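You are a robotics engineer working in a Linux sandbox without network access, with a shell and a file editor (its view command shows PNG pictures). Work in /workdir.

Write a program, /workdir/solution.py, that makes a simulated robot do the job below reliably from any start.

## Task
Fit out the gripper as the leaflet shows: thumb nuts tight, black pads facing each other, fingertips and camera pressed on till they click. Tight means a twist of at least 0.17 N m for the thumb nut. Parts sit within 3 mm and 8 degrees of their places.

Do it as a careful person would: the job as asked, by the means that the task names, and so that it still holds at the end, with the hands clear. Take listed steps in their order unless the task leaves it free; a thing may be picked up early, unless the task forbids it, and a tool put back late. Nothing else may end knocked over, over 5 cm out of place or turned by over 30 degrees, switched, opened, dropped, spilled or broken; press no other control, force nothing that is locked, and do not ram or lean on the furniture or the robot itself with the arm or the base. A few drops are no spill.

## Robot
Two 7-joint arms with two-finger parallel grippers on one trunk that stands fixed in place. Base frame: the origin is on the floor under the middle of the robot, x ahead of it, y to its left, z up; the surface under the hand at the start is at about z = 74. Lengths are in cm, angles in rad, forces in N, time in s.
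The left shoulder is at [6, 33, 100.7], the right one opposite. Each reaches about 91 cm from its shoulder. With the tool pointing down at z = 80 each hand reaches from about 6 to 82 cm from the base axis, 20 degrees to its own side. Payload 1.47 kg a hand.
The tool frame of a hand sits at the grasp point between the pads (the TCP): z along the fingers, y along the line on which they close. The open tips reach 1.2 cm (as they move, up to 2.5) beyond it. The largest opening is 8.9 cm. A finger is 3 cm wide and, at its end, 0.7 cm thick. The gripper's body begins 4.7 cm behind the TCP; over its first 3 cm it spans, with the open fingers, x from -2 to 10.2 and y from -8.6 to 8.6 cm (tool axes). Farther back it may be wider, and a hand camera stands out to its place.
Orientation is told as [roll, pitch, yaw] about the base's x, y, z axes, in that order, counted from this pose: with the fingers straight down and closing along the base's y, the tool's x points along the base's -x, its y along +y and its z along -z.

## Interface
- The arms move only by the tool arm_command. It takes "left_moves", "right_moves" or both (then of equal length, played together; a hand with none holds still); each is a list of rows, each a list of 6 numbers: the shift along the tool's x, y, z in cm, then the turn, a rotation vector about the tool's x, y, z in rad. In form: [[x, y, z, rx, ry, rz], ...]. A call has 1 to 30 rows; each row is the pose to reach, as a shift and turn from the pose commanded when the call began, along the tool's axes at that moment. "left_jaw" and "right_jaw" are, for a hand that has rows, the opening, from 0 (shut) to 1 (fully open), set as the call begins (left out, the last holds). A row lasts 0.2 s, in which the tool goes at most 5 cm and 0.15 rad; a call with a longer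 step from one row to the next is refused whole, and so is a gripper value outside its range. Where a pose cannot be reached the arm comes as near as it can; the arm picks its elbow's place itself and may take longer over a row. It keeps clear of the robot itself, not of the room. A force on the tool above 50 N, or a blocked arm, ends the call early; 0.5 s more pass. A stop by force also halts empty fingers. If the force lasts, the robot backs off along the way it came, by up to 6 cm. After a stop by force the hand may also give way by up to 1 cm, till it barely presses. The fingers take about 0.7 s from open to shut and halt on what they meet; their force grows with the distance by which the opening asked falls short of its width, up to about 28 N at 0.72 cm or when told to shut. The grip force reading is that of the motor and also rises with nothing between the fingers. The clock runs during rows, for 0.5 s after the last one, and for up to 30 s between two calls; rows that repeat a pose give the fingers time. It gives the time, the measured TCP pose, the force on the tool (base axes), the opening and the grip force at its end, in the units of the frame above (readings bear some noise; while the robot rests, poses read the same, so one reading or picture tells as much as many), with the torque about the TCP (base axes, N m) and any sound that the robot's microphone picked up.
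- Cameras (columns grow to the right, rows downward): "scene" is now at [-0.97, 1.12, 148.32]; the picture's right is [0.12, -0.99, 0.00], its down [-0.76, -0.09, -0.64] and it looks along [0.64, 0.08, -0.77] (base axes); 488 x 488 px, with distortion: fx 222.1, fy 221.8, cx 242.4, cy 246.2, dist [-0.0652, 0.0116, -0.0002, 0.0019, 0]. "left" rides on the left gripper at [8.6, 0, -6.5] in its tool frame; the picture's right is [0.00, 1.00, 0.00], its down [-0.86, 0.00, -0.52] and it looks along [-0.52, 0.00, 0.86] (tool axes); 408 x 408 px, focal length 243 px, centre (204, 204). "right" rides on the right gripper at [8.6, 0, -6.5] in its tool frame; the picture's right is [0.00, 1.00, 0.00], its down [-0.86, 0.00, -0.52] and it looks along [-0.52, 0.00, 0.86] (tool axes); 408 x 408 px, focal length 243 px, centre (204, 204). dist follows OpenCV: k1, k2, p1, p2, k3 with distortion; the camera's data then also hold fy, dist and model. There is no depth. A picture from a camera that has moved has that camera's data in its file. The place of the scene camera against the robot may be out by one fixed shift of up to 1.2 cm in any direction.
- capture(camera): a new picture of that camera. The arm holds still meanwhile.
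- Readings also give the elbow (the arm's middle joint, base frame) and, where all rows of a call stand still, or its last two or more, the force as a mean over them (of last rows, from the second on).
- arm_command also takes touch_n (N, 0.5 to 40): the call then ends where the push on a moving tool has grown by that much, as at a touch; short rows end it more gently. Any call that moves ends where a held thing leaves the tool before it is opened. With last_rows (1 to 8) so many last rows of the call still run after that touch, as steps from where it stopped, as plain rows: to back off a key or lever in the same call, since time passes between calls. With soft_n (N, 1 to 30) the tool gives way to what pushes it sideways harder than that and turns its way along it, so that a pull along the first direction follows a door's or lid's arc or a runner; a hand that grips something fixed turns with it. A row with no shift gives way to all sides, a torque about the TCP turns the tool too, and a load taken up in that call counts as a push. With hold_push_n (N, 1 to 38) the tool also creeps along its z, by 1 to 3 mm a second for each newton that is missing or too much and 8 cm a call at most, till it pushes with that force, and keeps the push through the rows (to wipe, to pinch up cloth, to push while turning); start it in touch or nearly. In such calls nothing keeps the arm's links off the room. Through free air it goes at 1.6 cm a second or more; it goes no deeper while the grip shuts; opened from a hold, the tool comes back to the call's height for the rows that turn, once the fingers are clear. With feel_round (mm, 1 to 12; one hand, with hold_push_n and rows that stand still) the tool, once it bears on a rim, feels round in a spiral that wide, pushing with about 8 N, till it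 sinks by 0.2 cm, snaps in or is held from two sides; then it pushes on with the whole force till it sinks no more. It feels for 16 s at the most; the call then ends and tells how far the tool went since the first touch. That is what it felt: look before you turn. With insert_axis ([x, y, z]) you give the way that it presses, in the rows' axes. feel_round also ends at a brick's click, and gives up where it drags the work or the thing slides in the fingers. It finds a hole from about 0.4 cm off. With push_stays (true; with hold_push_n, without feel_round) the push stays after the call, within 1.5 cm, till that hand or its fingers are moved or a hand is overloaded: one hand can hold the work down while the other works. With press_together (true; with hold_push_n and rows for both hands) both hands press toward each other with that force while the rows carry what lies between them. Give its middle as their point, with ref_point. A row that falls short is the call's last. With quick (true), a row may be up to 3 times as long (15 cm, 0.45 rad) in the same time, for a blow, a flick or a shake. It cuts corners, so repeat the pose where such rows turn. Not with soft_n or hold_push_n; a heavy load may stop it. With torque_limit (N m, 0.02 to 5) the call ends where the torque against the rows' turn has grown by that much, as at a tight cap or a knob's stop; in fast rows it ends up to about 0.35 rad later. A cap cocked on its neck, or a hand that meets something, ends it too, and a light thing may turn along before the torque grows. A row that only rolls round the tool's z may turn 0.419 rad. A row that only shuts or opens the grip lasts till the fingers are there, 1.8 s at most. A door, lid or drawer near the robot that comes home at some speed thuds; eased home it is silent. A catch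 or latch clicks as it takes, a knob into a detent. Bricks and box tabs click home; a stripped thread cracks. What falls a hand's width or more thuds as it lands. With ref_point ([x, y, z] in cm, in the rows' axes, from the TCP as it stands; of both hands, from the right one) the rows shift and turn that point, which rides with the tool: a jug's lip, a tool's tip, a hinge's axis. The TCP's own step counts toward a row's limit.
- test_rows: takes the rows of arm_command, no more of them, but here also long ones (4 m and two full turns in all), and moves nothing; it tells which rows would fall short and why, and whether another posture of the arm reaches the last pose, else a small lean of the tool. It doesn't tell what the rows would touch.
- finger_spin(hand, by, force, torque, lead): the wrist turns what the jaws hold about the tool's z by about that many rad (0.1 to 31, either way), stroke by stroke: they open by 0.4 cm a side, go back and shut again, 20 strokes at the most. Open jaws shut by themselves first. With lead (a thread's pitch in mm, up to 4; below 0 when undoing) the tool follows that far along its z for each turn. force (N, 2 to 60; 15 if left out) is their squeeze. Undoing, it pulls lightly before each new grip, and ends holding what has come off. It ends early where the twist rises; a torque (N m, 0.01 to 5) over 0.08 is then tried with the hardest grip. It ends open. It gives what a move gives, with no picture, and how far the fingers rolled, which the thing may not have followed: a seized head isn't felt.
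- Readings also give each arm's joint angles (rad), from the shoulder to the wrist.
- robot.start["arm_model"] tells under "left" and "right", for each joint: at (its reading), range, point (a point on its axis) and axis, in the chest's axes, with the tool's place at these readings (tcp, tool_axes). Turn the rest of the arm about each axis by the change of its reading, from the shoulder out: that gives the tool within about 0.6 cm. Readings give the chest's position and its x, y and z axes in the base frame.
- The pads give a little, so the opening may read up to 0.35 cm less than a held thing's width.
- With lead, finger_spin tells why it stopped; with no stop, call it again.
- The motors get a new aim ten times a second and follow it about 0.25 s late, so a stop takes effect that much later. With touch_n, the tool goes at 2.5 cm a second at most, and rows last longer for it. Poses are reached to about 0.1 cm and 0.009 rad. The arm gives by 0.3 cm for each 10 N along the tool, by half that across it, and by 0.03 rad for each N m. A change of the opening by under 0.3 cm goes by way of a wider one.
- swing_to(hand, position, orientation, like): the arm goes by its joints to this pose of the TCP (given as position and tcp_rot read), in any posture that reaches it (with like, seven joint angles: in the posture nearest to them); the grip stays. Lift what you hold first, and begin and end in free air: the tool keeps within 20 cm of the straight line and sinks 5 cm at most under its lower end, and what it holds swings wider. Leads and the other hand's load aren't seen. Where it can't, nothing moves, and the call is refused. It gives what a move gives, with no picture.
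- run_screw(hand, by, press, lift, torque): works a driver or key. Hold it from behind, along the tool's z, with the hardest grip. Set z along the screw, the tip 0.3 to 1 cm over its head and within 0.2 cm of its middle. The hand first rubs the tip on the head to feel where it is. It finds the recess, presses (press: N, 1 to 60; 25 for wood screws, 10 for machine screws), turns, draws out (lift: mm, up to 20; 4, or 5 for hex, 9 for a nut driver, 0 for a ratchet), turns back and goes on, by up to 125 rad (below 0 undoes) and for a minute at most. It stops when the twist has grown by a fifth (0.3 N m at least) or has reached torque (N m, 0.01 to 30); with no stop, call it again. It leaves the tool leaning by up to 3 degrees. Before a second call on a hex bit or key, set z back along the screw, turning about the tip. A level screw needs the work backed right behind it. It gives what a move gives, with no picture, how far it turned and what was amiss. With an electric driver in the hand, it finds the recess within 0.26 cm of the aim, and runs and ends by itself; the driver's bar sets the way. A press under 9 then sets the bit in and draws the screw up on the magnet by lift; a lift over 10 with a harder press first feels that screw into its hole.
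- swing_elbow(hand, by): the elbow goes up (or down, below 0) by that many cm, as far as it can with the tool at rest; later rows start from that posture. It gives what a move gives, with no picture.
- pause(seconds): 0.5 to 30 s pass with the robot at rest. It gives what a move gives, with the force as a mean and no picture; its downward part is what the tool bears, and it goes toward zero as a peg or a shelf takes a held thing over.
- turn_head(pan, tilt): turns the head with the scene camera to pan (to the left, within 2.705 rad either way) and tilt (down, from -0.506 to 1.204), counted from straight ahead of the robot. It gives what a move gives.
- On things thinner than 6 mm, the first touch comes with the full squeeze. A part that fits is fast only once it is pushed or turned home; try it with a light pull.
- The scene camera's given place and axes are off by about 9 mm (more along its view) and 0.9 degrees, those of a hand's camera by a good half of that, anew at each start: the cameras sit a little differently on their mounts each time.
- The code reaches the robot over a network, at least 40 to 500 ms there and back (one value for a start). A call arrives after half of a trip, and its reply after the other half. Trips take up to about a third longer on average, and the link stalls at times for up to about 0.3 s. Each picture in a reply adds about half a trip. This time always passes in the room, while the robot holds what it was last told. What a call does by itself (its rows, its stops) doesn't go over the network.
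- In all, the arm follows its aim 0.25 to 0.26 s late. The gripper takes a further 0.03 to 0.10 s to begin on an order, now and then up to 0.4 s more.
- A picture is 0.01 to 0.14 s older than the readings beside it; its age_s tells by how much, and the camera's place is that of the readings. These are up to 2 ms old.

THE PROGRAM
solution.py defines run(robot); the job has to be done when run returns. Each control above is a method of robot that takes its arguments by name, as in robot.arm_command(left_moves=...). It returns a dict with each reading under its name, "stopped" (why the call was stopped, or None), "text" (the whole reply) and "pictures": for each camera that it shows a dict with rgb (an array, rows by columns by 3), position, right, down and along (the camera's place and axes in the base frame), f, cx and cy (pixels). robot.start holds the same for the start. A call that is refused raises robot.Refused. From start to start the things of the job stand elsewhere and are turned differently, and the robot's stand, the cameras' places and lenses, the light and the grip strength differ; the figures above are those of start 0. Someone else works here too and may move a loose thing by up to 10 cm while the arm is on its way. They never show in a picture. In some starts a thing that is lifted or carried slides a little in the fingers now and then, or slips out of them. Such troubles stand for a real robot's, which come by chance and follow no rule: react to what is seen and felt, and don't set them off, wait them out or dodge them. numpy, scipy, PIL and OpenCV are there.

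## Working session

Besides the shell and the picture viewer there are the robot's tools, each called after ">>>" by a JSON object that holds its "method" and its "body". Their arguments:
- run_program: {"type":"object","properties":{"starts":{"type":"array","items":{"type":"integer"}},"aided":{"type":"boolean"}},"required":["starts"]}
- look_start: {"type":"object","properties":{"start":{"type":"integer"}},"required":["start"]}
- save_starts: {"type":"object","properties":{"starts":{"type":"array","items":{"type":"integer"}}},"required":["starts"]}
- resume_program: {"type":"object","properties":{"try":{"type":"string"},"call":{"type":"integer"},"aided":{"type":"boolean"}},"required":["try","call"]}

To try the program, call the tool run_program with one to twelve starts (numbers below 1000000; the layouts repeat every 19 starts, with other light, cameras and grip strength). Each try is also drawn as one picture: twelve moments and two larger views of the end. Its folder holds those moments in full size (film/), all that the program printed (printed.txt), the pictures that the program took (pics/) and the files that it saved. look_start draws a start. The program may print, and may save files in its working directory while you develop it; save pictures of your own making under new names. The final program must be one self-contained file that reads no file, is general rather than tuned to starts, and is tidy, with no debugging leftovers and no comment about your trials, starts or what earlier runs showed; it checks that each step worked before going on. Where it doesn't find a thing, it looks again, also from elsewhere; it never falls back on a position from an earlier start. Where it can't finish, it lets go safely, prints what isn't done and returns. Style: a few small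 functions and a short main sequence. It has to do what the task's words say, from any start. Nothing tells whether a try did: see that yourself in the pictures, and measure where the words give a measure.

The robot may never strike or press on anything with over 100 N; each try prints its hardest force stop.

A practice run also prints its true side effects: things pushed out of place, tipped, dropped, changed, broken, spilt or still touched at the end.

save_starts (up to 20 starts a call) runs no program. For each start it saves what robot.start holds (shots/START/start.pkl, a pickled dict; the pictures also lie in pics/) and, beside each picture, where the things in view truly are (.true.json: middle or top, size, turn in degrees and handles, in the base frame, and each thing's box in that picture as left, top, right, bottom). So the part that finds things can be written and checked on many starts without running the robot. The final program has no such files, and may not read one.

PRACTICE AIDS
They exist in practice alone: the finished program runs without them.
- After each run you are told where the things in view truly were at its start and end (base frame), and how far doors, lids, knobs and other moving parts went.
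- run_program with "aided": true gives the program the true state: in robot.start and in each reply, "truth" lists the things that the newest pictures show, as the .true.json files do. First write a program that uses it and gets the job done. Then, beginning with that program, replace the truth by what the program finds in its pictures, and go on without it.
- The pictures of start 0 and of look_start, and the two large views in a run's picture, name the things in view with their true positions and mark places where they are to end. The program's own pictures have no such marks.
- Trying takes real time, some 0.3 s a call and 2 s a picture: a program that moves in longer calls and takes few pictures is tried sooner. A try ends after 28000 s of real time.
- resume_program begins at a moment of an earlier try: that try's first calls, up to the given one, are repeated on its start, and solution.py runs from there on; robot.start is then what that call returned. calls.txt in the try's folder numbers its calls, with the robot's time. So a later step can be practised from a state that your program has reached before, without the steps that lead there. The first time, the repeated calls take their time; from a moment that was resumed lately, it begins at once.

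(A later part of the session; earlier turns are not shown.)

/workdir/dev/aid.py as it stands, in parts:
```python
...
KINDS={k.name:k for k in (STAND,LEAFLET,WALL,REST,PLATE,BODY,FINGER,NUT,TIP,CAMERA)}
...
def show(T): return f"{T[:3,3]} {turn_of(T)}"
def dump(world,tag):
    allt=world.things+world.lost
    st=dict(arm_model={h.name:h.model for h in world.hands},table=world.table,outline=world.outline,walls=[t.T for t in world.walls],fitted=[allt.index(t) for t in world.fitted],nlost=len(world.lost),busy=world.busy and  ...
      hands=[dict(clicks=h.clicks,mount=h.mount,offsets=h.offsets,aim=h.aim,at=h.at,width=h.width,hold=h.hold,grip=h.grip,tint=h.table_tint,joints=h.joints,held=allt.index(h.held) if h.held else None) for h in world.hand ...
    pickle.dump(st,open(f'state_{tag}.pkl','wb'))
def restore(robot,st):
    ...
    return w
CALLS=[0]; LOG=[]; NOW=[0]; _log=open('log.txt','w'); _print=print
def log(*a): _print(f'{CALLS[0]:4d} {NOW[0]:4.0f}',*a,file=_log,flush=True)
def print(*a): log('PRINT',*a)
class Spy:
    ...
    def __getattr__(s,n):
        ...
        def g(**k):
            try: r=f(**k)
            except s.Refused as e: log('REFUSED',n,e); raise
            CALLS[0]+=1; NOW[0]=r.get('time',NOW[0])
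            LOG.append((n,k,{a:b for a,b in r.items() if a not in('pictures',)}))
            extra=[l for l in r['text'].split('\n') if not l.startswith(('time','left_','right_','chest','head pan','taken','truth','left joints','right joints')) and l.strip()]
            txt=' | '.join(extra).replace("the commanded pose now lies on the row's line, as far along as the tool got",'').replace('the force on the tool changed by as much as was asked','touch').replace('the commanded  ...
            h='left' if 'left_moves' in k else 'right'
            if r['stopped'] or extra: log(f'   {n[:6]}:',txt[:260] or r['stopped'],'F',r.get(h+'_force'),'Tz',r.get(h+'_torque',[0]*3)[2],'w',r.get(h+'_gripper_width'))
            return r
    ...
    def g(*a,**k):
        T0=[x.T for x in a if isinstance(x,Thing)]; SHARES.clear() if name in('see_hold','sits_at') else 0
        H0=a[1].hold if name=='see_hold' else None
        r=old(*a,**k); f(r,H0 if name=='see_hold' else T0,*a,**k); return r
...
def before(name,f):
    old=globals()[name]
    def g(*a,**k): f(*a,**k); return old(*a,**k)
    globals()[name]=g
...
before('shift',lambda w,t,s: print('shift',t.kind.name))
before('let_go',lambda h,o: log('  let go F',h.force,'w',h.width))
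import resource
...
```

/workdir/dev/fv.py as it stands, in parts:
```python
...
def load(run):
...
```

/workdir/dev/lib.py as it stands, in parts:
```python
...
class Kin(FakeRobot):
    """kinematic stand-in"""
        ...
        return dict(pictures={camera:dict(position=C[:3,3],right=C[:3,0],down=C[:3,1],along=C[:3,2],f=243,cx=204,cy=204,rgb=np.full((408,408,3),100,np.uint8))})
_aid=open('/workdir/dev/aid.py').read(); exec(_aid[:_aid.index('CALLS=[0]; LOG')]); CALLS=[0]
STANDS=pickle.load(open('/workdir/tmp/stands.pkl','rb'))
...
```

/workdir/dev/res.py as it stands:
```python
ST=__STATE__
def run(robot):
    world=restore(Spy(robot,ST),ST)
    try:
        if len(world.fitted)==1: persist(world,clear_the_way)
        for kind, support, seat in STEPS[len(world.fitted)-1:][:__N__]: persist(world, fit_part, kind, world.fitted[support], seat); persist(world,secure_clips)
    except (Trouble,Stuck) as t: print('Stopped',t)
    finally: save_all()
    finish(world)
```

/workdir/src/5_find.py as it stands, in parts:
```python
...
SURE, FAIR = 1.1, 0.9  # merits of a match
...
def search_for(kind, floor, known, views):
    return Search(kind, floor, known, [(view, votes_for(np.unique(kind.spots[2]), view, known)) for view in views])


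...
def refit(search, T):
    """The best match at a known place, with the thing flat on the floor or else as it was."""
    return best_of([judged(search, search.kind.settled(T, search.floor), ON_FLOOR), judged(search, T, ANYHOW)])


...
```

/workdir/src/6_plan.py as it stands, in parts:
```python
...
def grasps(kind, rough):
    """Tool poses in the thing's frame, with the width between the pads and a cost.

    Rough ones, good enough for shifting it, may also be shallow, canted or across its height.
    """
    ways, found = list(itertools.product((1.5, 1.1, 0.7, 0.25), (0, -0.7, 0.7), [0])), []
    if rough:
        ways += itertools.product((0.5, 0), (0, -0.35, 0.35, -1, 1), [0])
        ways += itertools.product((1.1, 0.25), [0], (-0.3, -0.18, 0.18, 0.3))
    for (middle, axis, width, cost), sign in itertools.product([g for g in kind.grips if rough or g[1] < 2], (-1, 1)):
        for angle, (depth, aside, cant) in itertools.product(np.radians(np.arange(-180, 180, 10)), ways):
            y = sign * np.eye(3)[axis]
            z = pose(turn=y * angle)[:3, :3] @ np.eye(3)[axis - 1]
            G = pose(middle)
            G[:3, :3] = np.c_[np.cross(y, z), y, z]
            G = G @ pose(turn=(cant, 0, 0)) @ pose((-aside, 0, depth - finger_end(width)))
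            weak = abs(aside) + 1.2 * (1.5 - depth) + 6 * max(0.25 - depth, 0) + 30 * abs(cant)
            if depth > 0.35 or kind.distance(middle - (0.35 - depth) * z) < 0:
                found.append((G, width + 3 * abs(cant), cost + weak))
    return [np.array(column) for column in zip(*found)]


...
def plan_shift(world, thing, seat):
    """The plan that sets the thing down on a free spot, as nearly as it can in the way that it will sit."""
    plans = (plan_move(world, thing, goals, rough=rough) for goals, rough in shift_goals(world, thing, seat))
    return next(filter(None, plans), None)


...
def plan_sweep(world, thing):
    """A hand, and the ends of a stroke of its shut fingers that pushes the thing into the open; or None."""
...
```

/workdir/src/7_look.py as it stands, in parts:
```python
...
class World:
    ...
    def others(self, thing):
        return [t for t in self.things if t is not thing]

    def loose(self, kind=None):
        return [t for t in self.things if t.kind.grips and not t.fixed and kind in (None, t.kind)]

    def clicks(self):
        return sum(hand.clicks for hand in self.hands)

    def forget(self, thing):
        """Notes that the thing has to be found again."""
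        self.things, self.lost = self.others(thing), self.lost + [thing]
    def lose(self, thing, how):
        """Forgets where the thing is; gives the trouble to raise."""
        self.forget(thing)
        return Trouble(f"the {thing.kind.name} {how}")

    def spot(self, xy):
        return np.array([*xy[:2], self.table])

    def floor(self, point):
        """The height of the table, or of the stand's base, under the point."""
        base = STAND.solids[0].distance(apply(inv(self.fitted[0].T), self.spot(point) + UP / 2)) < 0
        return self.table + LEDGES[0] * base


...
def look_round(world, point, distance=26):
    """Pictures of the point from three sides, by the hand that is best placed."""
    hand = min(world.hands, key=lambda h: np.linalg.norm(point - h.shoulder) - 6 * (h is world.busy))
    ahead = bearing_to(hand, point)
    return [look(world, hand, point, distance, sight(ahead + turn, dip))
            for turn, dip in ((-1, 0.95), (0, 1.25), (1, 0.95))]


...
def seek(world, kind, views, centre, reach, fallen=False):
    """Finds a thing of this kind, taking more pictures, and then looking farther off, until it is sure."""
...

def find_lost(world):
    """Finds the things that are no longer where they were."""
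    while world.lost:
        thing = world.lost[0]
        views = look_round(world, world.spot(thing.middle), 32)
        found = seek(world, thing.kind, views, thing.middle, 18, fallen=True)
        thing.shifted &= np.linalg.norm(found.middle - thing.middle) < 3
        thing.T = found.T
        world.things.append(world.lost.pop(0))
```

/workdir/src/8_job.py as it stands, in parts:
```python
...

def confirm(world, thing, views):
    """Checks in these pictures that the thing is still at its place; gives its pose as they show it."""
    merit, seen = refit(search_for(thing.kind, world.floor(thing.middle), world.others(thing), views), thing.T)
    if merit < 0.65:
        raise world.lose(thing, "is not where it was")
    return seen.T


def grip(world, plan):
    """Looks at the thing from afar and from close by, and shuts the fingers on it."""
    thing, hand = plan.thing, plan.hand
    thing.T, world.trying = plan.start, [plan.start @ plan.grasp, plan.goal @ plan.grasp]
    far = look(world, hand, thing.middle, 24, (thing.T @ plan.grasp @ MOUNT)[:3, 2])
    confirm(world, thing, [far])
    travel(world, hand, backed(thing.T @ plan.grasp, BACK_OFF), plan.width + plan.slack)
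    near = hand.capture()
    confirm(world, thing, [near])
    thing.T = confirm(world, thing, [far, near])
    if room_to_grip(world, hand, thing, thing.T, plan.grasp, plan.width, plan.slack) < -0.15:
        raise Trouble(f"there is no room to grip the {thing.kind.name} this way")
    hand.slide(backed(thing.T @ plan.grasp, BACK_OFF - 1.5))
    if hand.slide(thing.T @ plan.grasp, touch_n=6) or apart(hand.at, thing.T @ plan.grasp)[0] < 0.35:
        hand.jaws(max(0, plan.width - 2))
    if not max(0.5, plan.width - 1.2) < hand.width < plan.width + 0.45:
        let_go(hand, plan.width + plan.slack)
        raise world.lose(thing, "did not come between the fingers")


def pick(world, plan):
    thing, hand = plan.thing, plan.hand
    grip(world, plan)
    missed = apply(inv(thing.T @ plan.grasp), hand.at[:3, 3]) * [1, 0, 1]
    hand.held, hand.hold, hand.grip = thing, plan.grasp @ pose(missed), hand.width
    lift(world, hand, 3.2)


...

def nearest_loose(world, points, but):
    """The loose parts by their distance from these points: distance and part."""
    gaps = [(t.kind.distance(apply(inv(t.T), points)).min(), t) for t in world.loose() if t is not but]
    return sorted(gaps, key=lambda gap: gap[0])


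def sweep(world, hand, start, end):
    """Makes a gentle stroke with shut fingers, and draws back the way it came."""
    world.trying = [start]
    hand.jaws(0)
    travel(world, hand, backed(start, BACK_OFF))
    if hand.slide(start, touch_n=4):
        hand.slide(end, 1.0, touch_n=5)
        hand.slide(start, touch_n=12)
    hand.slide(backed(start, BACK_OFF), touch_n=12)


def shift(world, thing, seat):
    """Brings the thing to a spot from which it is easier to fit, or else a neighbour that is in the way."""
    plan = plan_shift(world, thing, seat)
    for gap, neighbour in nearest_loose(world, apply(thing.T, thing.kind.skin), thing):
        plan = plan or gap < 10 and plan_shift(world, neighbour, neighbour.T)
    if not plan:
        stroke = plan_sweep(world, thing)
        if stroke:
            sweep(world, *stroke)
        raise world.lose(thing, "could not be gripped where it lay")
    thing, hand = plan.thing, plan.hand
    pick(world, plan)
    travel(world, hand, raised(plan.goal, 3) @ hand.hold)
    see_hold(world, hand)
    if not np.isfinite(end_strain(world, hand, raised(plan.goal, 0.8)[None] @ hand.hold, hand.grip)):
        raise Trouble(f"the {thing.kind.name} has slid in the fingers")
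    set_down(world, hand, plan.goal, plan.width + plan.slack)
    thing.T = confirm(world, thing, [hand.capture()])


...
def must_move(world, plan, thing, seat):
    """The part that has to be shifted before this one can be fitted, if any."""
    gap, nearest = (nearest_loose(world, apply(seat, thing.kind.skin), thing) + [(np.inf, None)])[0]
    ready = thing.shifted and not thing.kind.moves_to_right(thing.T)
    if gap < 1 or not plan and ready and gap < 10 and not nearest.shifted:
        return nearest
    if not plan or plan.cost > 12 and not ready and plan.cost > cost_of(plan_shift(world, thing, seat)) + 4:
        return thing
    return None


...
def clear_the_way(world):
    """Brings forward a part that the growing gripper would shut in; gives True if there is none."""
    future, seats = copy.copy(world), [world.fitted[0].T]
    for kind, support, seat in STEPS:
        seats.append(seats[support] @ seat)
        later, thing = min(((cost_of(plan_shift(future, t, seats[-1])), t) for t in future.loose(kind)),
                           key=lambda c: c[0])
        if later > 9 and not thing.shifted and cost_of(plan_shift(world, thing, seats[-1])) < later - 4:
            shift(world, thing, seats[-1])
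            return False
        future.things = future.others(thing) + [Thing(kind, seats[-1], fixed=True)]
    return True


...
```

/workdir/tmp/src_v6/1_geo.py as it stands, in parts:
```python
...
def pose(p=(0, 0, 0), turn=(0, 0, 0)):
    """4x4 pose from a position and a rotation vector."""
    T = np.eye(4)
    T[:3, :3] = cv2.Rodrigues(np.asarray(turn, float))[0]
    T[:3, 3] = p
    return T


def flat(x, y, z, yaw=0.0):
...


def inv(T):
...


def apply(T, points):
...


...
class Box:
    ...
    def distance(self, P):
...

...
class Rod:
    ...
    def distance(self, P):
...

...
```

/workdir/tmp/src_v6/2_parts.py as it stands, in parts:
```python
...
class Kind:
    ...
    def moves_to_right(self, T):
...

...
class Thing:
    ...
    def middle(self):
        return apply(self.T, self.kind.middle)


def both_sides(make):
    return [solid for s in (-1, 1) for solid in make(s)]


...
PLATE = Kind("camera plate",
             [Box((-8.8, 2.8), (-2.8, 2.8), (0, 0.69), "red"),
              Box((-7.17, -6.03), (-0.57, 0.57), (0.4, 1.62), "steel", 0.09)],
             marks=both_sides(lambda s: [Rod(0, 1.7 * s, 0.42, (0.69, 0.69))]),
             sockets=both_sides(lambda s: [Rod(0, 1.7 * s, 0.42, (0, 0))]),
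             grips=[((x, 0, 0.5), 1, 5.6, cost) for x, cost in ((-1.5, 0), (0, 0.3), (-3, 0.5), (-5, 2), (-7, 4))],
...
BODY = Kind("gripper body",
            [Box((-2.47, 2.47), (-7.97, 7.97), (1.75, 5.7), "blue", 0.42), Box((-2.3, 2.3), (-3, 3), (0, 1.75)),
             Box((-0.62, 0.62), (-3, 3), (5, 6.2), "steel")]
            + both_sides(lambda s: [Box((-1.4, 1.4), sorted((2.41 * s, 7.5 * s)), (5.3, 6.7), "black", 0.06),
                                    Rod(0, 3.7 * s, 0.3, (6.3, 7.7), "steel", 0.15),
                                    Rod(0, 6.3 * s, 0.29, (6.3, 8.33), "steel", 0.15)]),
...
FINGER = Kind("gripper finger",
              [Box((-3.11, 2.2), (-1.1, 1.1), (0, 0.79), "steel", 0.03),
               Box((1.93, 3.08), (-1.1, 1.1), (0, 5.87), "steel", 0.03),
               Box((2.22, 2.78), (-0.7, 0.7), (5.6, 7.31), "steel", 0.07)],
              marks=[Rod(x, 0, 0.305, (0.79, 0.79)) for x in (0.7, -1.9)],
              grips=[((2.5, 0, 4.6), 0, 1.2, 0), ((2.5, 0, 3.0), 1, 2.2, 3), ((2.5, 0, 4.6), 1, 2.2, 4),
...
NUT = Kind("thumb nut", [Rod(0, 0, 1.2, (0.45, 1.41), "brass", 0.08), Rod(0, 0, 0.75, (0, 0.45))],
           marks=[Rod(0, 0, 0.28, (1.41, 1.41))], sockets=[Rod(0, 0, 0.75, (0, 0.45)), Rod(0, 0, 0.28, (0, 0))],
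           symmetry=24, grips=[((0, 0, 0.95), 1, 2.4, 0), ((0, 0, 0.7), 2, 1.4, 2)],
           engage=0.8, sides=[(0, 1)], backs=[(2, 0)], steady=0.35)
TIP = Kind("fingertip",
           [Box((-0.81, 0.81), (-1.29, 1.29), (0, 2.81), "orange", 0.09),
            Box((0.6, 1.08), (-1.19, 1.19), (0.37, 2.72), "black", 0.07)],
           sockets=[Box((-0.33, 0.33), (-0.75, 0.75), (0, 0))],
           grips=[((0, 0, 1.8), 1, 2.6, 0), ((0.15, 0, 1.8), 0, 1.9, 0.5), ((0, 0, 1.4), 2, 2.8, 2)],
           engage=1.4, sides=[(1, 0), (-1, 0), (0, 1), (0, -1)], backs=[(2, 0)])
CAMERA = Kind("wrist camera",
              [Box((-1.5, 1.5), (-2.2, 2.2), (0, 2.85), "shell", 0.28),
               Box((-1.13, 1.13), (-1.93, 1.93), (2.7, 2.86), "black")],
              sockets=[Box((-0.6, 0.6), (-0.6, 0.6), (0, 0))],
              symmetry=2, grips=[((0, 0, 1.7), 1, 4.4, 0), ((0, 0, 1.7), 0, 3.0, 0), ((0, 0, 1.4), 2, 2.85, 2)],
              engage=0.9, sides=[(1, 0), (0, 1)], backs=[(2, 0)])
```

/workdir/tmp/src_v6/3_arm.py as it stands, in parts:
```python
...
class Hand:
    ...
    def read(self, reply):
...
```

```bash
cd /workdir; cut -c1-260 runs/031_start87/log.txt
```

```text
 130  256 == state 1
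 130  256   mem 82 cpu 0
 144  281   find camera plate 3 fl 74.0 1.38 #0 [55.9 21.3 75.5] rest 0 z[-0.24  0.04  0.97] x[0.19 0.98 0.01]
 155  306   find camera plate 6 fl 74.0 1.42 #1 [55.9 21.3 75.5] rest 0 z[-0.25  0.04  0.97] x[0.19 0.98 0.  ]
 156  310 == state 1
 157  313 == state 1 camera plate
 157  313   mem 140 cpu 9
 157  313 PRINT shift camera plate
 157  313  pick camera plate cost 8.6 left w5.6+1.8 turn 0.0 from [55.9 21.3 75.5] G[-7.   0.   2.7] pick 79/15 place 140/0 rest 0>0 to [38.  12.  74.9] z[0. 0. 1.]
 160  316    refit #2 1.19 [-0.02 -0.02 -0.04] [0.004 0.028 0.002]
 163  319    refit #3 1.23 [-0.01 -0.   -0.03] [-0.001  0.013  0.001]
 163  319    refit #4 1.31 [-0.02 -0.01 -0.02] [-0.001  0.016  0.001]
 166  324   let go F [-0.6  0.2  5.2] w 3.6
 169  330 PRINT Trying again: the camera plate did not come between the fingers
 170  330 == state 1
 182  354   find camera plate 3 fl 74.0 1.37 #5 [55.9 21.3 75.6] rest 0 z[-0.26  0.04  0.97] x[0.19 0.98 0.01]
 194  380   find camera plate 6 fl 74.0 1.42 #6 [55.9 21.3 75.5] rest 0 z[-0.25  0.04  0.97] x[0.19 0.98 0.01]
 195  384 == state 1 camera plate
 195  384 PRINT shift camera plate
 195  384  pick camera plate cost 9.0 left w5.6+1.8 turn 0.0 from [55.9 21.3 75.5] G[-7.   0.   2.7] pick -101/15 place 100/0 rest 0>0 to [38.  12.  74.9] z[0. 0. 1.]
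 199  393    refit #7 1.25 [-0.01 -0.04 -0.07] [-0.005 -0.    -0.002]
 202  396    refit #8 1.37 [-0.    0.05 -0.06] [-0.011  0.    -0.003]
 202  396    refit #9 1.37 [-0.    0.05 -0.06] [-0.012  0.002 -0.003]
 205  402   let go F [-1.6  1.3  7.6] w 3.61
 208  407 PRINT Trying again: the camera plate did not come between the fingers
 209  408 == state 1
 220  425   find camera plate 3 fl 74.0 1.40 #10 [56.2 21.2 75.6] rest 0 z[-0.28  0.05  0.96] x[0.18 0.98 0.01]
 231  451   find camera plate 6 fl 74.0 1.41 #11 [56.2 21.2 75.6] rest 0 z[-0.27  0.05  0.96] x[0.18 0.98 0.  ]
 232  455 == state 1 camera plate
 232  455 PRINT shift camera plate
 232  455  pick camera plate cost 10.7 left w5.6+1.8 turn 0.0 from [56.2 21.2 75.6] G[-7.   0.   2.7] pick 79/16 place 160/0 rest 0>0 to [38.  16.  74.9] z[0. 0. 1.]
 235  457    refit #12 1.21 [ 0.02 -0.   -0.01] [ 0.004  0.025 -0.001]
 238  460    refit #13 1.20 [0.01 0.02 0.  ] [-0.003  0.013 -0.001]
 238  460    refit #14 1.29 [ 0.01  0.   -0.  ] [-0.006  0.012 -0.003]
 241  466   let go F [-1.1 -0.6  5.4] w 3.67
 244  471 PRINT Trying again: the camera plate did not come between the fingers
 245  472 == state 1
 257  496   find camera plate 3 fl 74.0 1.38 #15 [56.3 21.2 75.6] rest 0 z[-0.28  0.05  0.96] x[0.18 0.98 0.  ]
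 269  522   find camera plate 6 fl 74.0 1.42 #16 [56.3 21.2 75.6] rest 0 z[-0.28  0.05  0.96] x[0.18 0.98 0.01]
 270  525 == state 1 camera plate
 270  525 PRINT shift camera plate
 270  525  pick camera plate cost 11.1 left w5.6+1.8 turn 0.0 from [56.3 21.2 75.6] G[-7.   0.   2.7] pick -100/17 place -160/0 rest 0>0 to [38.  12.  74.9] z[0. 0. 1.]
 274  535    refit #17 1.19 [ 0.01  0.09 -0.09] [-0.021  0.008 -0.005]
 277  538    refit #18 1.35 [-0.    0.04 -0.06] [-0.006  0.01  -0.003]
 277  538    refit #19 1.37 [-0.    0.04 -0.06] [-0.007  0.01  -0.003]
 280  544    arm_co: stops so far: 1, the hardest at 50 N | row 1 (left hand): the force on the tool passed its limit at 50 N (the readings are from after the stop);  F [-0.1, -0.2, 4.5] Tz -0.02 w 3.62
 280  544   let go F [-0.1 -0.2  4.5] w 3.62
 281  545    arm_co: stops so far: 1, the hardest at 50 N F [-0.8, -0.3, 0.4] Tz -0.04 w 7.41
 282  548    arm_co: stops so far: 1, the hardest at 50 N F [0.1, -0.2, 0.6] Tz -0.03 w 7.41
 282  548 PRINT Trying again: the camera plate did not come between the fingers
 283  549    arm_co: stops so far: 1, the hardest at 50 N F [0.4, 0.3, 1.1] Tz 0.01 w 7.41
 283  549 == state 1
 283  549   mem 148 cpu 30
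 284  551    arm_co: stops so far: 1, the hardest at 50 N F [-1.2, -0.6, -0.5] Tz -0.01 w 7.41
 285  552    arm_co: stops so far: 1, the hardest at 50 N F [-1.0, -0.1, -1.0] Tz 0.02 w 8.86
 286  553    arm_co: stops so far: 1, the hardest at 50 N F [0.2, -0.3, -0.4] Tz 0.03 w 8.86
 288  559    arm_co: stops so far: 1, the hardest at 50 N F [0.0, 0.5, -0.6] Tz -0.04 w 8.86
 289  563    arm_co: stops so far: 1, the hardest at 50 N F [0.2, -0.5, -0.9] Tz -0.01 w 8.86
 290  564    arm_co: stops so far: 1, the hardest at 50 N F [-0.1, 0.2, -0.5] Tz 0.01 w 8.86
 292  566    arm_co: stops so far: 1, the hardest at 50 N F [-0.7, -0.1, -0.6] Tz 0.0 w 8.86
 293  567    arm_co: stops so far: 1, the hardest at 50 N F [0.4, 0.3, 0.1] Tz 0.01 w 8.86
 294  567   find camera plate 3 fl 74.0 1.39 #20 [56.5 21.2 75.6] rest 0 z[-0.29  0.04  0.96] x[0.15 0.99 0.  ]
 295  574    arm_co: stops so far: 1, the hardest at 50 N F [0.4, -0.2, 0.0] Tz -0.01 w 8.86
 296  577    arm_co: stops so far: 1, the hardest at 50 N F [-0.6, -0.3, 0.0] Tz 0.05 w 8.86
 297  578    arm_co: stops so far: 1, the hardest at 50 N F [-0.2, -0.6, 0.4] Tz 0.01 w 8.86
 299  584    arm_co: stops so far: 1, the hardest at 50 N F [0.0, 0.2, 1.0] Tz 0.0 w 8.86
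 300  587    arm_co: stops so far: 1, the hardest at 50 N F [-0.2, 0.3, 0.5] Tz -0.02 w 8.86
 301  588    arm_co: stops so far: 1, the hardest at 50 N F [1.0, -0.3, -0.1] Tz 0.0 w 8.86
 303  591    arm_co: stops so far: 1, the hardest at 50 N F [0.6, 0.9, 0.2] Tz 0.02 w 8.86
 304  592    arm_co: stops so far: 1, the hardest at 50 N F [0.3, 0.3, -0.3] Tz -0.04 w 8.86
 305  592   find camera plate 6 fl 74.0 1.42 #21 [56.5 21.2 75.6] rest 0 z[-0.29  0.04  0.96] x[0.15 0.99 0.01]
 306  595    arm_co: stops so far: 1, the hardest at 50 N F [0.1, 0.0, 0.1] Tz 0.02 w 8.86
 306  595 == state 1 camera plate
 306  595 PRINT shift camera plate
 306  595  pick camera plate cost 12.9 left w5.6+1.8 turn 0.0 from [56.5 21.2 75.6] G[-7.   0.   2.7] pick 82/17 place 120/0 rest 0>0 to [38.  16.  74.9] z[0. 0. 1.]
 307  597    arm_co: stops so far: 1, the hardest at 50 N F [-0.5, -0.4, -0.5] Tz 0.03 w 8.86
 308  598    arm_co: stops so far: 1, the hardest at 50 N F [-0.4, 0.4, 0.8] Tz 0.02 w 8.86
 309  598    refit #22 1.21 [ 0.01 -0.03  0.01] [-0.001  0.02  -0.002]
 310  600    arm_co: stops so far: 1, the hardest at 50 N F [0.6, 0.6, 0.4] Tz -0.01 w 7.41
 311  601    arm_co: stops so far: 1, the hardest at 50 N F [0.0, 0.0, -0.6] Tz 0.0 w 7.41
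 312  601    refit #23 1.21 [ 0.    0.01 -0.01] [-0.007 -0.001 -0.003]
 312  601    refit #24 1.29 [ 0.01  0.01 -0.01] [-0.006  0.005 -0.003]
 313  602    arm_co: stops so far: 1, the hardest at 50 N F [0.9, -0.1, -0.6] Tz 0.03 w 7.41
 314  605    arm_co: stops so far: 1, the hardest at 50 N F [-0.2, 0.0, -0.4] Tz -0.01 w 7.41
 315  606    arm_co: stops so far: 1, the hardest at 50 N F [-0.4, 0.3, 0.1] Tz 0.0 w 5.6
 316  608    arm_co: stops so far: 1, the hardest at 50 N F [0.0, 0.7, -1.6] Tz 0.01 w 5.6
 317  610    arm_co: stops so far: 1, the hardest at 50 N F [0.3, 0.6, -1.1] Tz 0.01 w 5.6
 318  611    arm_co: stops so far: 1, the hardest at 50 N F [0.5, -0.6, -1.8] Tz 0.0 w 5.6
 319  611    hold #25 q 0.87 0.87 moved [-0.1  -0.06 -0.01] [-0.012  0.001  0.005] w 5.6
 320  613    arm_co: stops so far: 1, the hardest at 50 N F [0.5, 0.1, -2.0] Tz 0.01 w 5.6
 321  615    arm_co: stops so far: 1, the hardest at 50 N | row 7 (left hand): touch;  F [-0.6, 1.8, 1.4] Tz 0.04 w 5.6
 322  616    arm_co: stops so far: 1, the hardest at 50 N F [0.1, 1.1, -0.5] Tz 0.03 w 5.6
 322  616   let go F [ 0.1  1.1 -0.5] w 5.6
 323  617    arm_co: stops so far: 1, the hardest at 50 N F [-0.4, 0.7, -0.3] Tz 0.02 w 5.6
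 324  618    arm_co: stops so far: 1, the hardest at 50 N F [-0.9, 0.7, 0.9] Tz -0.03 w 7.43
 325  621    arm_co: stops so far: 1, the hardest at 50 N F [-1.0, 0.4, -0.6] Tz 0.01 w 7.43
 326  622    arm_co: stops so far: 1, the hardest at 50 N F [-0.2, 0.6, 0.0] Tz 0.03 w 7.43
 327  622    refit #26 1.39 [-0.07 -0.06 -0.02] [-0.     0.     0.001]
 328  624    arm_co: stops so far: 1, the hardest at 50 N F [0.4, 0.9, 0.7] Tz -0.04 w 7.43
 328  624 == state 1 camera plate
 328  624  pick camera plate cost 3.8 left w5.6+1.8 turn 0 from [37.9 16.  74.8] G[-3.   0.   2.4] pick -60/0 place -180/0 rest 0>0 to [63.8 11.5 78.9] z[-0. -0.  1.]
 329  630    arm_co: stops so far: 1, the hardest at 50 N F [-0.1, 0.4, -0.4] Tz 0.0 w 7.43
 330  631    arm_co: stops so far: 1, the hardest at 50 N F [0.3, 0.9, 0.2] Tz 0.01 w 7.43
 331  632    arm_co: stops so far: 1, the hardest at 50 N F [0.3, -0.8, -0.4] Tz 0.0 w 8.85
 332  633    arm_co: stops so far: 1, the hardest at 50 N F [0.4, -0.2, 0.1] Tz 0.04 w 8.85
 333  633    refit #27 1.33 [-0.03 -0.03 -0.01] [ 0.     0.    -0.001]
 334  634    arm_co: stops so far: 1, the hardest at 50 N F [0.6, 0.8, 0.5] Tz 0.01 w 7.43
 335  635    arm_co: stops so far: 1, the hardest at 50 N F [-0.7, -0.4, -0.6] Tz 0.0 w 7.43
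 336  635    refit #28 1.36 [-0.06 -0.   -0.03] [ 0.     0.    -0.001]
 336  635    refit #29 1.45 [-0.06 -0.   -0.03] [ 0.     0.    -0.001]
 337  636    arm_co: stops so far: 1, the hardest at 50 N F [-0.9, 0.6, 0.6] Tz -0.03 w 7.43
 338  639    arm_co: stops so far: 1, the hardest at 50 N F [0.0, 0.7, -0.7] Tz 0.01 w 7.43
 339  640    arm_co: stops so far: 1, the hardest at 50 N F [0.2, -0.1, 0.5] Tz 0.02 w 5.59
 340  642    arm_co: stops so far: 1, the hardest at 50 N F [-0.2, -0.9, -1.0] Tz -0.02 w 5.59
 341  644    swing_: stops so far: 1, the hardest at 50 N F [-0.8, 0.0, -0.3] Tz 0.03 w 8.86
 342  646    swing_: stops so far: 1, the hardest at 50 N F [0.3, 0.3, 0.1] Tz 0.02 w 8.86
 343  647    swing_: stops so far: 1, the hardest at 50 N F [0.3, -1.1, -0.7] Tz -0.02 w 8.86
 344  648    swing_: stops so far: 1, the hardest at 50 N F [0.2, -0.5, 0.6] Tz -0.02 w 8.86
 345  650    arm_co: stops so far: 1, the hardest at 50 N F [0.7, -0.6, -1.1] Tz 0.02 w 5.59
 346  651    swing_: stops so far: 1, the hardest at 50 N F [0.4, 0.3, -0.1] Tz 0.03 w 8.86
 347  654    arm_co: stops so far: 1, the hardest at 50 N F [0.5, 0.1, -1.3] Tz 0.0 w 5.59
 348  656    arm_co: stops so far: 1, the hardest at 50 N F [-0.3, -1.0, -1.4] Tz -0.02 w 5.59
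 349  657    arm_co: stops so far: 1, the hardest at 50 N F [-0.3, 0.8, -0.6] Tz -0.03 w 5.59
 350  657    hold #30 q 0.88 0.88 moved [-0.03 -0.03 -0.  ] [-0.003 -0.005 -0.   ] w 5.59
 351  658    arm_co: stops so far: 1, the hardest at 50 N F [-1.7, 0.1, -1.8] Tz 0.01 w 5.59
 352  659    arm_co: stops so far: 1, the hardest at 50 N F [0.1, 0.1, -1.3] Tz -0.01 w 5.59
 353  659    hold #31 q 0.85 0.85 moved [-0. -0.  0.] [-0.    -0.    -0.001] w 5.59
 354  660    arm_co: stops so far: 1, the hardest at 50 N F [-0.1, -0.7, -1.3] Tz -0.02 w 5.59
 355  663    arm_co: stops so far: 1, the hardest at 50 N | row 9 (left hand): touch;  F [0.4, 0.6, 0.8] Tz 0.0 w 5.59
 356  664    arm_co: stops so far: 1, the hardest at 50 N F [0.4, -0.7, -0.5] Tz 0.0 w 5.59
 356  664   inserted [ 0.    0.01 -0.05] [-0.001  0.001  0.006]
 356  664   let go F [ 0.4 -0.7 -0.5] w 5.59
 357  665    arm_co: stops so far: 1, the hardest at 50 N F [0.4, -0.4, -0.2] Tz 0.03 w 5.59
 358  666    arm_co: stops so far: 1, the hardest at 50 N F [-0.5, -0.6, 0.8] Tz -0.02 w 7.43
 359  669    arm_co: stops so far: 1, the hardest at 50 N F [-0.2, -0.4, 0.5] Tz 0.01 w 7.43
 360  670    arm_co: stops so far: 1, the hardest at 50 N F [0.1, -0.2, -1.2] Tz 0.02 w 7.43
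 361  670      seat #32 q=0.80 [66.873 11.465 77.975] [-0.001  0.012  0.001]
 361  670      seat #33 q=0.83 [66.822 11.467 77.995] [-0.009  0.002  0.002]
 361  670      seat #34 q=0.85 [66.823 11.466 78.002] [-0.008  0.001  0.002]
 361  670      seat #35 q=0.23 [66.826 11.499 79.012] [-0.002  0.038 -0.035]
 361  670   seated [66.799 11.493 78.047] [ 0. -0.  0.]
 362  673    arm_co: stops so far: 1, the hardest at 50 N F [-0.1, 0.5, 0.6] Tz -0.03 w 7.43
```

```bash
cd /workdir; python3 - <<'E'
def sub(f,a,b):
    s=open(f).read(); assert s.count(a)==1,(f,a,s.count(a)); open(f,'w').write(s.replace(a,b))
sub('src/6_plan.py',"kind.distance(middle - (0.35 - depth) * z) < 0","kind.distance(middle + y * width / 4 - (0.35 - depth) * z) < 0")
sub('dev/aid.py',"if not l.startswith(('time',","if not l.startswith(('stops so far','time',")
E
cat > dev/t25.py <<'E'
from lib import *
for k in (PLATE,BODY,FINGER,NUT,TIP,CAMERA): t=time.time(); print(k.name,len(grasps(k,False)[0]),len(grasps(k,True)[0]),'of',len([g for g in k.grips if g[1]<2])*72*12,len(k.grips)*72*30,round(time.time()-t,1))
E
cd dev; python3 t25.py; cd ..;  python3 dev/build.py res.py runs/030_start87/state_129.pkl 1
```

```text
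camera plate 4320 10250 of 4320 10800 1.0
gripper body 864 4320 of 864 4320 0.5
gripper finger 2592 8640 of 2592 8640 0.7
thumb nut 864 4320 of 864 4320 0.4
fingertip 1728 6480 of 1728 6480 0.5
wrist camera 1728 6480 of 1728 6480 0.5
call 129
```

>>> {"method": "resume_program", "body": {"try": "030_start87", "call": 129}}

```text
start 87: the program ran to its end; ended at 890 s after 488 calls; force stops 0; side effects: none; picture: runs/032_start87/film.png
truly, at the start (base frame, cm): camera plate middle [55.0, 21.6, 75.9], turned 60.0 degrees; gripper body middle [70.3, 27.5, 78.1], turned -75.0 degrees; gripper finger middle [65.6, -22.8, 77.6], turned 22.0 degrees; gripper finger middle [39.9, -6.5, 77.6], turned -108.0 degrees; thumb nut middle [50.0, -10.4, 74.7], turned 122.0 degrees; fingertip middle [74.2, -24.2, 75.4], turned 116.0 degrees; thumb nut middle [50.3, -1.8, 74.7], turned 73.0 degrees; fingertip middle [73.8, 14.5, 75.4], turned -47.0 degrees; wrist camera middle [54.2, 10.9, 75.4], turned -80.0 degrees; plate rest middle [58.8, 28.5, 74.7], turned -90.0 degrees
truly, at the end (base frame, cm): camera plate middle [55.9, 21.3, 75.5], turned -11.0 degrees; gripper body middle [37.9, 28.0, 78.1], turned -16.0 degrees; gripper finger middle [65.6, -22.8, 77.6], turned 22.0 degrees; gripper finger middle [39.9, -6.5, 77.6], turned -108.0 degrees; thumb nut middle [50.0, -10.4, 74.7], turned 122.0 degrees; fingertip middle [74.2, -24.2, 75.4], turned 116.0 degrees; thumb nut middle [50.3, -1.8, 74.7], turned 73.0 degrees; fingertip middle [44.0, -20.1, 75.4], turned -70.0 degrees; wrist camera middle [42.0, 10.0, 75.4], turned -120.0 degrees; plate rest middle [59.3, 30.6, 74.7], turned -104.0 degrees
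```

```bash
cd /workdir; grep -vE "refit|== state|mem" runs/032_start87/log.txt | cut -c1-200 | head -70
```

```text
 144  281   find camera plate 3 fl 74.0 1.38 #0 [55.9 21.3 75.5] rest 0 z[-0.25  0.05  0.97] x[0.19 0.98 0.  ]
 155  306   find camera plate 6 fl 74.0 1.43 #1 [55.9 21.3 75.5] rest 0 z[-0.25  0.04  0.97] x[0.19 0.98 0.  ]
 157  314 PRINT shift camera plate
 157  314  pick wrist camera cost 0.1 left w4.4+1.8 turn 0.0 from [54.2 10.9 75.4] G[-0.   0.   2.6] pick -170/0 place 150/0 rest 0>0 to [42.  10.  75.5] z[0. 0. 1.]
 170  332    hold #5 q 0.81 0.81 moved [-0.03 -0.03 -0.03] [ 0.001 -0.015  0.001] w 4.42
 172  336    arm_co: row 7 (left hand): touch;  F [0.8, -0.6, -1.0] Tz 0.04 w 4.42
 173  338   let go F [1.2 0.  1.2] w 4.42
 179  345 PRINT shift camera plate
 179  345  pick gripper body cost 2.1 left w5.0+1.8 turn 0.0 from [70.2 27.5 78.2] G[ 0.  -0.1  5. ] pick 105/10 place 145/10 rest 0>0 to [38.  28.  78.2] z[0. 0. 1.]
 194  367    hold #10 q 0.69 0.69 moved [ 0.01 -0.02 -0.05] [-0.    -0.002 -0.002] w 5.0
 196  371    arm_co: row 8 (left hand): touch;  F [-0.5, -0.8, -5.7] Tz -0.01 w 5.0
 197  372   let go F [-0.6  0.3 -5.1] w 5.0
 203  380 PRINT shift camera plate
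 203  380  pick gripper body cost 1.9 left w5.0+1.8 turn 0.0 from [38.  28.  78.1] G[ 0.  -0.1  5. ] pick 144/10 place 164/10 rest 0>0 to [38.  28.  78.2] z[0. 0. 1.]
 217  395    hold #15 q 0.69 0.69 moved [ 0.03 -0.04 -0.08] [ 0.001 -0.001  0.002] w 5.0
 219  399    arm_co: row 8 (left hand): touch;  F [0.1, 0.3, -5.0] Tz 0.01 w 5.0
 220  401   let go F [ 0.1 -0.2 -4.6] w 5.0
 226  408 PRINT shift camera plate
 226  408  pick gripper body cost 1.8 left w5.0+1.8 turn 0.0 from [38.  27.9 78.1] G[ 0.  -0.1  5. ] pick 164/10 place 164/10 rest 0>0 to [38.  28.  78.2] z[0. 0. 1.]
 240  424    hold #20 q 0.71 0.71 moved [ 0.   -0.04 -0.07] [0.001 0.003 0.001] w 5.01
 242  429    arm_co: row 7 (left hand): touch;  F [0.2, 0.6, -5.0] Tz 0.02 w 5.01
 243  430   let go F [-0.4 -0.2 -5.1] w 5.01
 249  438 PRINT shift camera plate
 249  438  pick gripper body cost 1.8 left w5.0+1.8 turn 0.0 from [38.  28.  78.1] G[ 0.  -0.1  5. ] pick 165/10 place 165/10 rest 0>0 to [38.  28.  78.2] z[0. 0. 1.]
 263  453    hold #25 q 0.69 0.69 moved [ 0.04 -0.05 -0.08] [ 0.005 -0.001  0.001] w 5.02
 265  457    arm_co: row 8 (left hand): touch;  F [-0.5, 0.1, -4.8] Tz 0.0 w 5.02
 266  458   let go F [-0.1  0.1 -4.9] w 5.02
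 272  466 PRINT shift camera plate
 272  466  pick gripper body cost 1.8 left w5.0+1.8 turn 0.0 from [38.  28.  78.2] G[ 0.  -0.1  5. ] pick 164/10 place 164/10 rest 0>0 to [38.  28.  78.2] z[0. 0. 1.]
 286  483    hold #30 q 0.72 0.72 moved [ 0.   -0.05 -0.06] [ 0.004 -0.003 -0.003] w 5.01
 288  487    arm_co: row 7 (left hand): touch;  F [0.2, 0.0, -4.8] Tz -0.01 w 5.01
 289  488   let go F [-0.2 -0.4 -4.8] w 5.01
 295  496 PRINT shift camera plate
 295  496  pick gripper body cost 1.8 left w5.0+1.8 turn 0.0 from [38.1 27.9 78.1] G[ 0.  -0.1  5. ] pick 164/10 place 164/10 rest 0>0 to [38.  28.  78.2] z[0. 0. 1.]
 309  511    hold #35 q 0.7 0.7 moved [-0.   -0.05 -0.07] [ 0.004 -0.004  0.003] w 5.0
 311  515    arm_co: row 7 (left hand): touch;  F [0.0, -0.2, -5.6] Tz -0.02 w 5.0
 312  516   let go F [-0.2 -0.4 -4.6] w 5.0
 318  523 PRINT shift camera plate
 318  523  pick gripper body cost 1.8 left w5.0+1.8 turn 0.0 from [38.  28.  78.1] G[ 0.  -0.1  5. ] pick 164/10 place 164/10 rest 0>0 to [38.  28.  78.2] z[0. 0. 1.]
 332  539    hold #40 q 0.7 0.7 moved [ 0.06 -0.04 -0.05] [0.001 0.006 0.001] w 4.98
 334  543    arm_co: row 7 (left hand): touch;  F [-0.2, -0.4, -5.4] Tz -0.03 w 4.98
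 335  544   let go F [-0.3  0.3 -4.5] w 4.98
 341  552 PRINT shift camera plate
 341  552  pick gripper body cost 1.8 left w5.0+1.8 turn 0.0 from [37.9 28.  78.2] G[ 0.  -0.1  5. ] pick 164/10 place 164/10 rest 0>0 to [38.  28.  78.2] z[0. 0. 1.]
 355  567    hold #45 q 0.72 0.72 moved [ 0.07 -0.04 -0.06] [ 0.003  0.004 -0.   ] w 4.98
 357  571    arm_co: row 8 (left hand): touch;  F [-0.2, 0.6, -6.2] Tz 0.01 w 4.98
 358  572   let go F [ 0.4 -1.1 -4.7] w 4.98
 364  580 PRINT shift camera plate
 364  580  pick gripper body cost 1.8 left w5.0+1.8 turn 0.0 from [38.  28.  78.2] G[ 0.  -0.1  5. ] pick 164/10 place 164/10 rest 0>0 to [38.  28.  78.2] z[0. 0. 1.]
 378  595    hold #50 q 0.7 0.7 moved [ 0.07 -0.04 -0.06] [ 0.002  0.004 -0.001] w 5.0
 380  599    arm_co: row 8 (left hand): touch;  F [-0.2, 0.6, -5.0] Tz 0.0 w 5.0
 381  600   let go F [ 0.9 -0.3 -5.8] w 5.0
 387  608 PRINT shift camera plate
 387  608  pick gripper body cost 1.8 left w5.0+1.8 turn 0.0 from [38.1 27.9 78.1] G[ 0.  -0.1  5. ] pick 164/10 place 164/10 rest 0>0 to [38.  28.  78.2] z[0. 0. 1.]
 401  623    hold #55 q 0.68 0.68 moved [ 0.03 -0.05 -0.06] [ 0.007 -0.001  0.001] w 4.99
 403  627    arm_co: row 8 (left hand): touch;  F [0.8, 0.9, -5.6] Tz 0.0 w 4.99
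 404  628   let go F [ 0.6  0.  -5.5] w 4.99
 410  636 PRINT shift camera plate
 410  636  pick gripper body cost 1.8 left w5.0+1.8 turn 0.0 from [38.  28.  78.2] G[ 0.  -0.1  5. ] pick 164/10 place 164/10 rest 0>0 to [38.  28.  78.2] z[0. 0. 1.]
 424  652    hold #60 q 0.7 0.7 moved [ 0.04 -0.05 -0.08] [0.007 0.004 0.002] w 5.01
 426  656    arm_co: row 8 (left hand): touch;  F [0.0, -0.3, -6.2] Tz 0.03 w 5.01
 427  658   let go F [-0.3 -0.2 -3.9] w 5.01
 433  666 PRINT shift camera plate
 433  666  pick gripper body cost 1.8 left w5.0+1.8 turn 0.0 from [37.8 28.1 78.1] G[ 0.  -0.1  5. ] pick 164/10 place 164/10 rest 0>0 to [38.  28.  78.2] z[0. 0. 1.]
 447  681    hold #65 q 0.74 0.74 moved [ 0.   -0.04 -0.06] [-0.    -0.    -0.002] w 5.01
 449  685    arm_co: row 8 (left hand): touch;  F [-0.3, 0.8, -4.4] Tz -0.01 w 5.01
 450  686   let go F [ 0.3  0.6 -4.9] w 5.01
 456  694 PRINT shift camera plate
 456  694  pick gripper body cost 1.8 left w5.0+1.8 turn 0.0 from [38.2 28.1 78.1] G[ 0.  -0.1  5. ] pick 164/10 place 164/10 rest 0>0 to [38.  28.  78.2] z[0. 0. 1.]
 470  708    hold #70 q 0.7 0.7 moved [ 0.   -0.05 -0.06] [ 0.005 -0.007  0.001] w 5.01
```

```bash
cd /workdir; python3 - <<'E'
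def sub(f,a,b):
    s=open(f).read(); assert s.count(a)==1,(f,a,s.count(a)); open(f,'w').write(s.replace(a,b))
s=open('src/8_job.py').read()
a=s.index('def shift(world'); b=s.index('    thing, hand = plan.thing, plan.hand\n    pick(world, plan)\n    travel')
s=s[:a]+'''def make_room(world, thing, seat):
    """For a thing that cannot be gripped: the plan that shifts a neighbour if that helps, or else it is pushed."""
    near = [t for gap, t in nearest_loose(world, apply(thing.T, thing.kind.skin), thing) if gap < 10]
    plan = next(filter(None, (plan_shift(world, t, t.T) for t in sorted(near, key=lambda t: t.shifted))), None)
    stroke = not (plan and plan_shift(world.without(near), thing, seat)) and plan_sweep(world, thing)
    if stroke:
        sweep(world, *stroke)
    if stroke or not plan:
        raise world.lose(thing, "could not be gripped where it lay")
    return plan


def shift(world, thing, seat):
    """Brings the thing to a spot from which it is easier to fit, or else a neighbour that is in the way."""
    plan = plan_shift(world, thing, seat) or make_room(world, thing, seat)
'''+s[b:]
open('src/8_job.py','w').write(s)
sub('src/7_look.py','''    def loose(self''','''    def without(self, things):
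        """An imagined world in which these things are gone."""
        world = copy.copy(self)
        world.things = [t for t in self.things if t not in things]
        return world

    def loose(self''')
sub('src/8_job.py','''    future, seats = copy.copy(world), [world.fitted[0].T]''','''    future, seats = world, [world.fitted[0].T]''')
sub('src/8_job.py','''        future.things = future.others(thing) + [Thing(kind, seats[-1], fixed=True)]''','''        future = future.without([thing])
        future.things.append(Thing(kind, seats[-1], fixed=True))''')
sub('dev/aid.py',"before('let_go'","before('sweep',lambda w,h,a,b: print('sweep',h.name,show(a),'to',b[:3,3]))\nbefore('let_go'")
E
cat dev/t22.py | head -60; cat > dev/t26.py <<'E'
from lib import *
exec(open('aid.py').read().replace("open('log.txt','w')","sys.stdout"),globals())
st=pickle.load(open(sys.argv[1],'rb')); R=Kin(0); R.start['arm_model']=st['arm_model']; w=restore(R,st)
t=w.loose(KINDS[sys.argv[2]])[int(sys.argv[3]) if len(sys.argv)>3 else 0]; t0=time.time()
_print(plan_shift(w,t,flat(66.8,11.5,78)),time.time()-t0)
s=plan_sweep(w,t); _print(s and (s[0].name,show(s[1]),s[1][:3,2],s[2][:3,3]),t.middle,time.time()-t0)
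E
cd dev; python3 t26.py ../runs/032_start87/state_157.pkl 'camera plate'; cd ..;  python3 dev/build.py res.py runs/030_start87/state_129.pkl 1
```

```text
# offline: fallen parts, kinematic robot, perfect sight.  args: seeds
from t12 import *
patch(); JOINTS[0]=bool(int(os.environ.get('J',0)))
def scene(seed):
    rng=np.random.default_rng(seed); s=int(rng.integers(18)); step=int(os.environ.get('STEP',rng.integers(9)))
    w=world_of(s)
    for kind,support,seat in STEPS[:step]:
        t=w.loose(kind)[0]; t.T,t.fixed=w.fitted[support].T@seat,True; w.fitted.append(t)
    kind,support,seat=STEPS[step]; t=w.loose(kind)[0]; goal=w.fitted[support].T@seat
    w.things=[x for x in w.things if x is t or x.kind is not kind or x.fixed]
    while True:
        k=int(rng.integers(len(kind.rests))); u=rng.random(); p=t.middle*u+(1-u)*goal[:3,3]+rng.normal(0,3.5,3)
        T=flat(p[0],p[1],w.floor(p),rng.uniform(0,6.3))@kind.rests[k]; P=apply(T,kind.skin)+[0,0,.03]
        if all(o.kind.distance(apply(inv(o.T),P)).min()>0 for o in w.others(t)): break
    t.T=T; return w,t,k,s,step
if __name__=='__main__':
  for seed in map(int,sys.argv[1:]):
    w,t,k,s,step=scene(seed); OUT.clear(); t0=time.time(); kind,support,seat=STEPS[step]; at=t.middle-w.fitted[0].T[:3,3]
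    try: persist(w,fit_part,kind,w.fitted[support],seat)
    except (Stuck,Trouble) as e: OUT.append('STUCK '+str(e))
    o=' '.join(OUT).replace('Trying again: the ','!')
    builtins.print(seed,'L',s,kind.name[-6:],'rest',k,at.round(0),f'{time.time()-t0:.0f}s',o[:200],flush=True)
None 0.9681112766265869
None [55.888 21.286 75.498] 1.017141342163086
call 129
```

```bash
cd /workdir; python3 - <<'E'
def sub(f,a,b):
    s=open(f).read(); assert s.count(a)==1,(f,a,s.count(a)); open(f,'w').write(s.replace(a,b))
s=open('src/7_look.py').read()
a=s.index('def find_lost(world')
s=s[:a]+'''def confirm(world, thing, views, least=0.65):
    """Checks in these pictures that the thing is still at its place; gives its pose as they show it."""
    merit, seen = refit(search_for(thing.kind, world.floor(thing.middle), world.others(thing), views), thing.T)
    if merit < least:
        raise world.lose(thing, "is not where it was")
    return seen.T


def find_lost(world):
    """Finds the things that are no longer where they were, and checks those that they may have knocked."""
    checked = []
    while world.lost:
        thing = world.lost[0]
        views = look_round(world, world.spot(thing.middle), 32)
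        found = seek(world, thing.kind, views, thing.middle, 18, fallen=True)
        thing.shifted &= np.linalg.norm(found.middle - thing.middle) < 3
        thing.T = found.T
        near = [t for t in world.things if not t.fixed and t not in checked and t.gap(thing.kind, thing.T) < 4]
        world.things.append(world.lost.pop(0))
        checked += [thing] + near
        for neighbour in near:
            with contextlib.suppress(Trouble):
                neighbour.T = confirm(world, neighbour, views, SURE)


'''
s=s.replace('''    def loose(self, kind=None):
        return [t for t in self.things if t.kind.grips and not t.fixed and kind in (None, t.kind)]
''','''    def loose(self, kind=None):
        return [t for t in self.things if t.kind.grips and not t.fixed and kind in (None, t.kind)]

    def neighbours(self, thing, T, reach):
        """The loose parts within this reach of the thing when it is at T, the nearest first."""
        near = [t for t in self.loose() if t is not thing and t.gap(thing.kind, T) < reach]
        return sorted(near, key=lambda t: t.gap(thing.kind, T))
''')
open('src/7_look.py','w').write(s)
s=open('src/8_job.py').read()
a=s.index('def confirm(world'); b=s.index('def grip(world'); s=s[:a]+s[b:]
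a=s.index('def nearest_loose'); b=s.index('def sweep('); s=s[:a]+s[b:]
s=s.replace("[t for gap, t in nearest_loose(world, apply(thing.T, thing.kind.skin), thing) if gap < 10]","world.neighbours(thing, thing.T, 10)")
s=s.replace('''    gap, nearest = (nearest_loose(world, apply(seat, thing.kind.skin), thing) + [(np.inf, None)])[0]
    ready = thing.shifted and not thing.kind.moves_to_right(thing.T)
    if gap < 1 or not plan and ready and gap < 10 and not nearest.shifted:
        return nearest
''','''    near, ready = world.neighbours(thing, seat, 10), thing.shifted and not thing.kind.moves_to_right(thing.T)
    if near and (near[0].gap(thing.kind, seat) < 1 or not plan and ready and not near[0].shifted):
        return near[0]
''')
open('src/8_job.py','w').write(s)
sub('src/2_parts.py','''        return apply(self.T, self.kind.middle)
''','''        return apply(self.T, self.kind.middle)

    def gap(self, kind, T):
        """The distance to a thing of that kind at that pose."""
        return self.kind.distance(apply(inv(self.T) @ T, kind.skin)).min()
''')
E
grep -n nearest_loose src/* dev/*.py; python3 dev/build.py res.py runs/030_start87/state_129.pkl 1
```

```text
call 129
```

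>>> {"method": "resume_program", "body": {"try": "030_start87", "call": 129}}

```text
start 87: the program ran to its end; ended at 483 s after 108 calls; force stops 0; side effects: none; picture: runs/033_start87/film.png
truly, at the start (base frame, cm): camera plate middle [55.0, 21.6, 75.9], turned 60.0 degrees; gripper body middle [70.3, 27.5, 78.1], turned -75.0 degrees; gripper finger middle [65.6, -22.8, 77.6], turned 22.0 degrees; gripper finger middle [39.9, -6.5, 77.6], turned -108.0 degrees; thumb nut middle [50.0, -10.4, 74.7], turned 122.0 degrees; fingertip middle [74.2, -24.2, 75.4], turned 116.0 degrees; thumb nut middle [50.3, -1.8, 74.7], turned 73.0 degrees; fingertip middle [73.8, 14.5, 75.4], turned -47.0 degrees; wrist camera middle [54.2, 10.9, 75.4], turned -80.0 degrees; plate rest middle [58.8, 28.5, 74.7], turned -90.0 degrees
truly, at the end (base frame, cm): camera plate middle [63.8, 11.5, 78.8], turned -90.0 degrees; gripper body middle [70.3, 27.5, 78.1], turned -75.0 degrees; gripper finger middle [65.6, -22.8, 77.6], turned 22.0 degrees; gripper finger middle [39.9, -6.5, 77.6], turned -108.0 degrees; thumb nut middle [50.0, -10.4, 74.7], turned 122.0 degrees; fingertip middle [74.2, -24.2, 75.4], turned 116.0 degrees; thumb nut middle [50.3, -1.8, 74.7], turned 73.0 degrees; fingertip middle [44.0, -20.1, 75.4], turned -70.0 degrees; wrist camera middle [54.2, 10.9, 75.4], turned -80.0 degrees; plate rest middle [59.3, 30.6, 74.7], turned -104.0 degrees
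```

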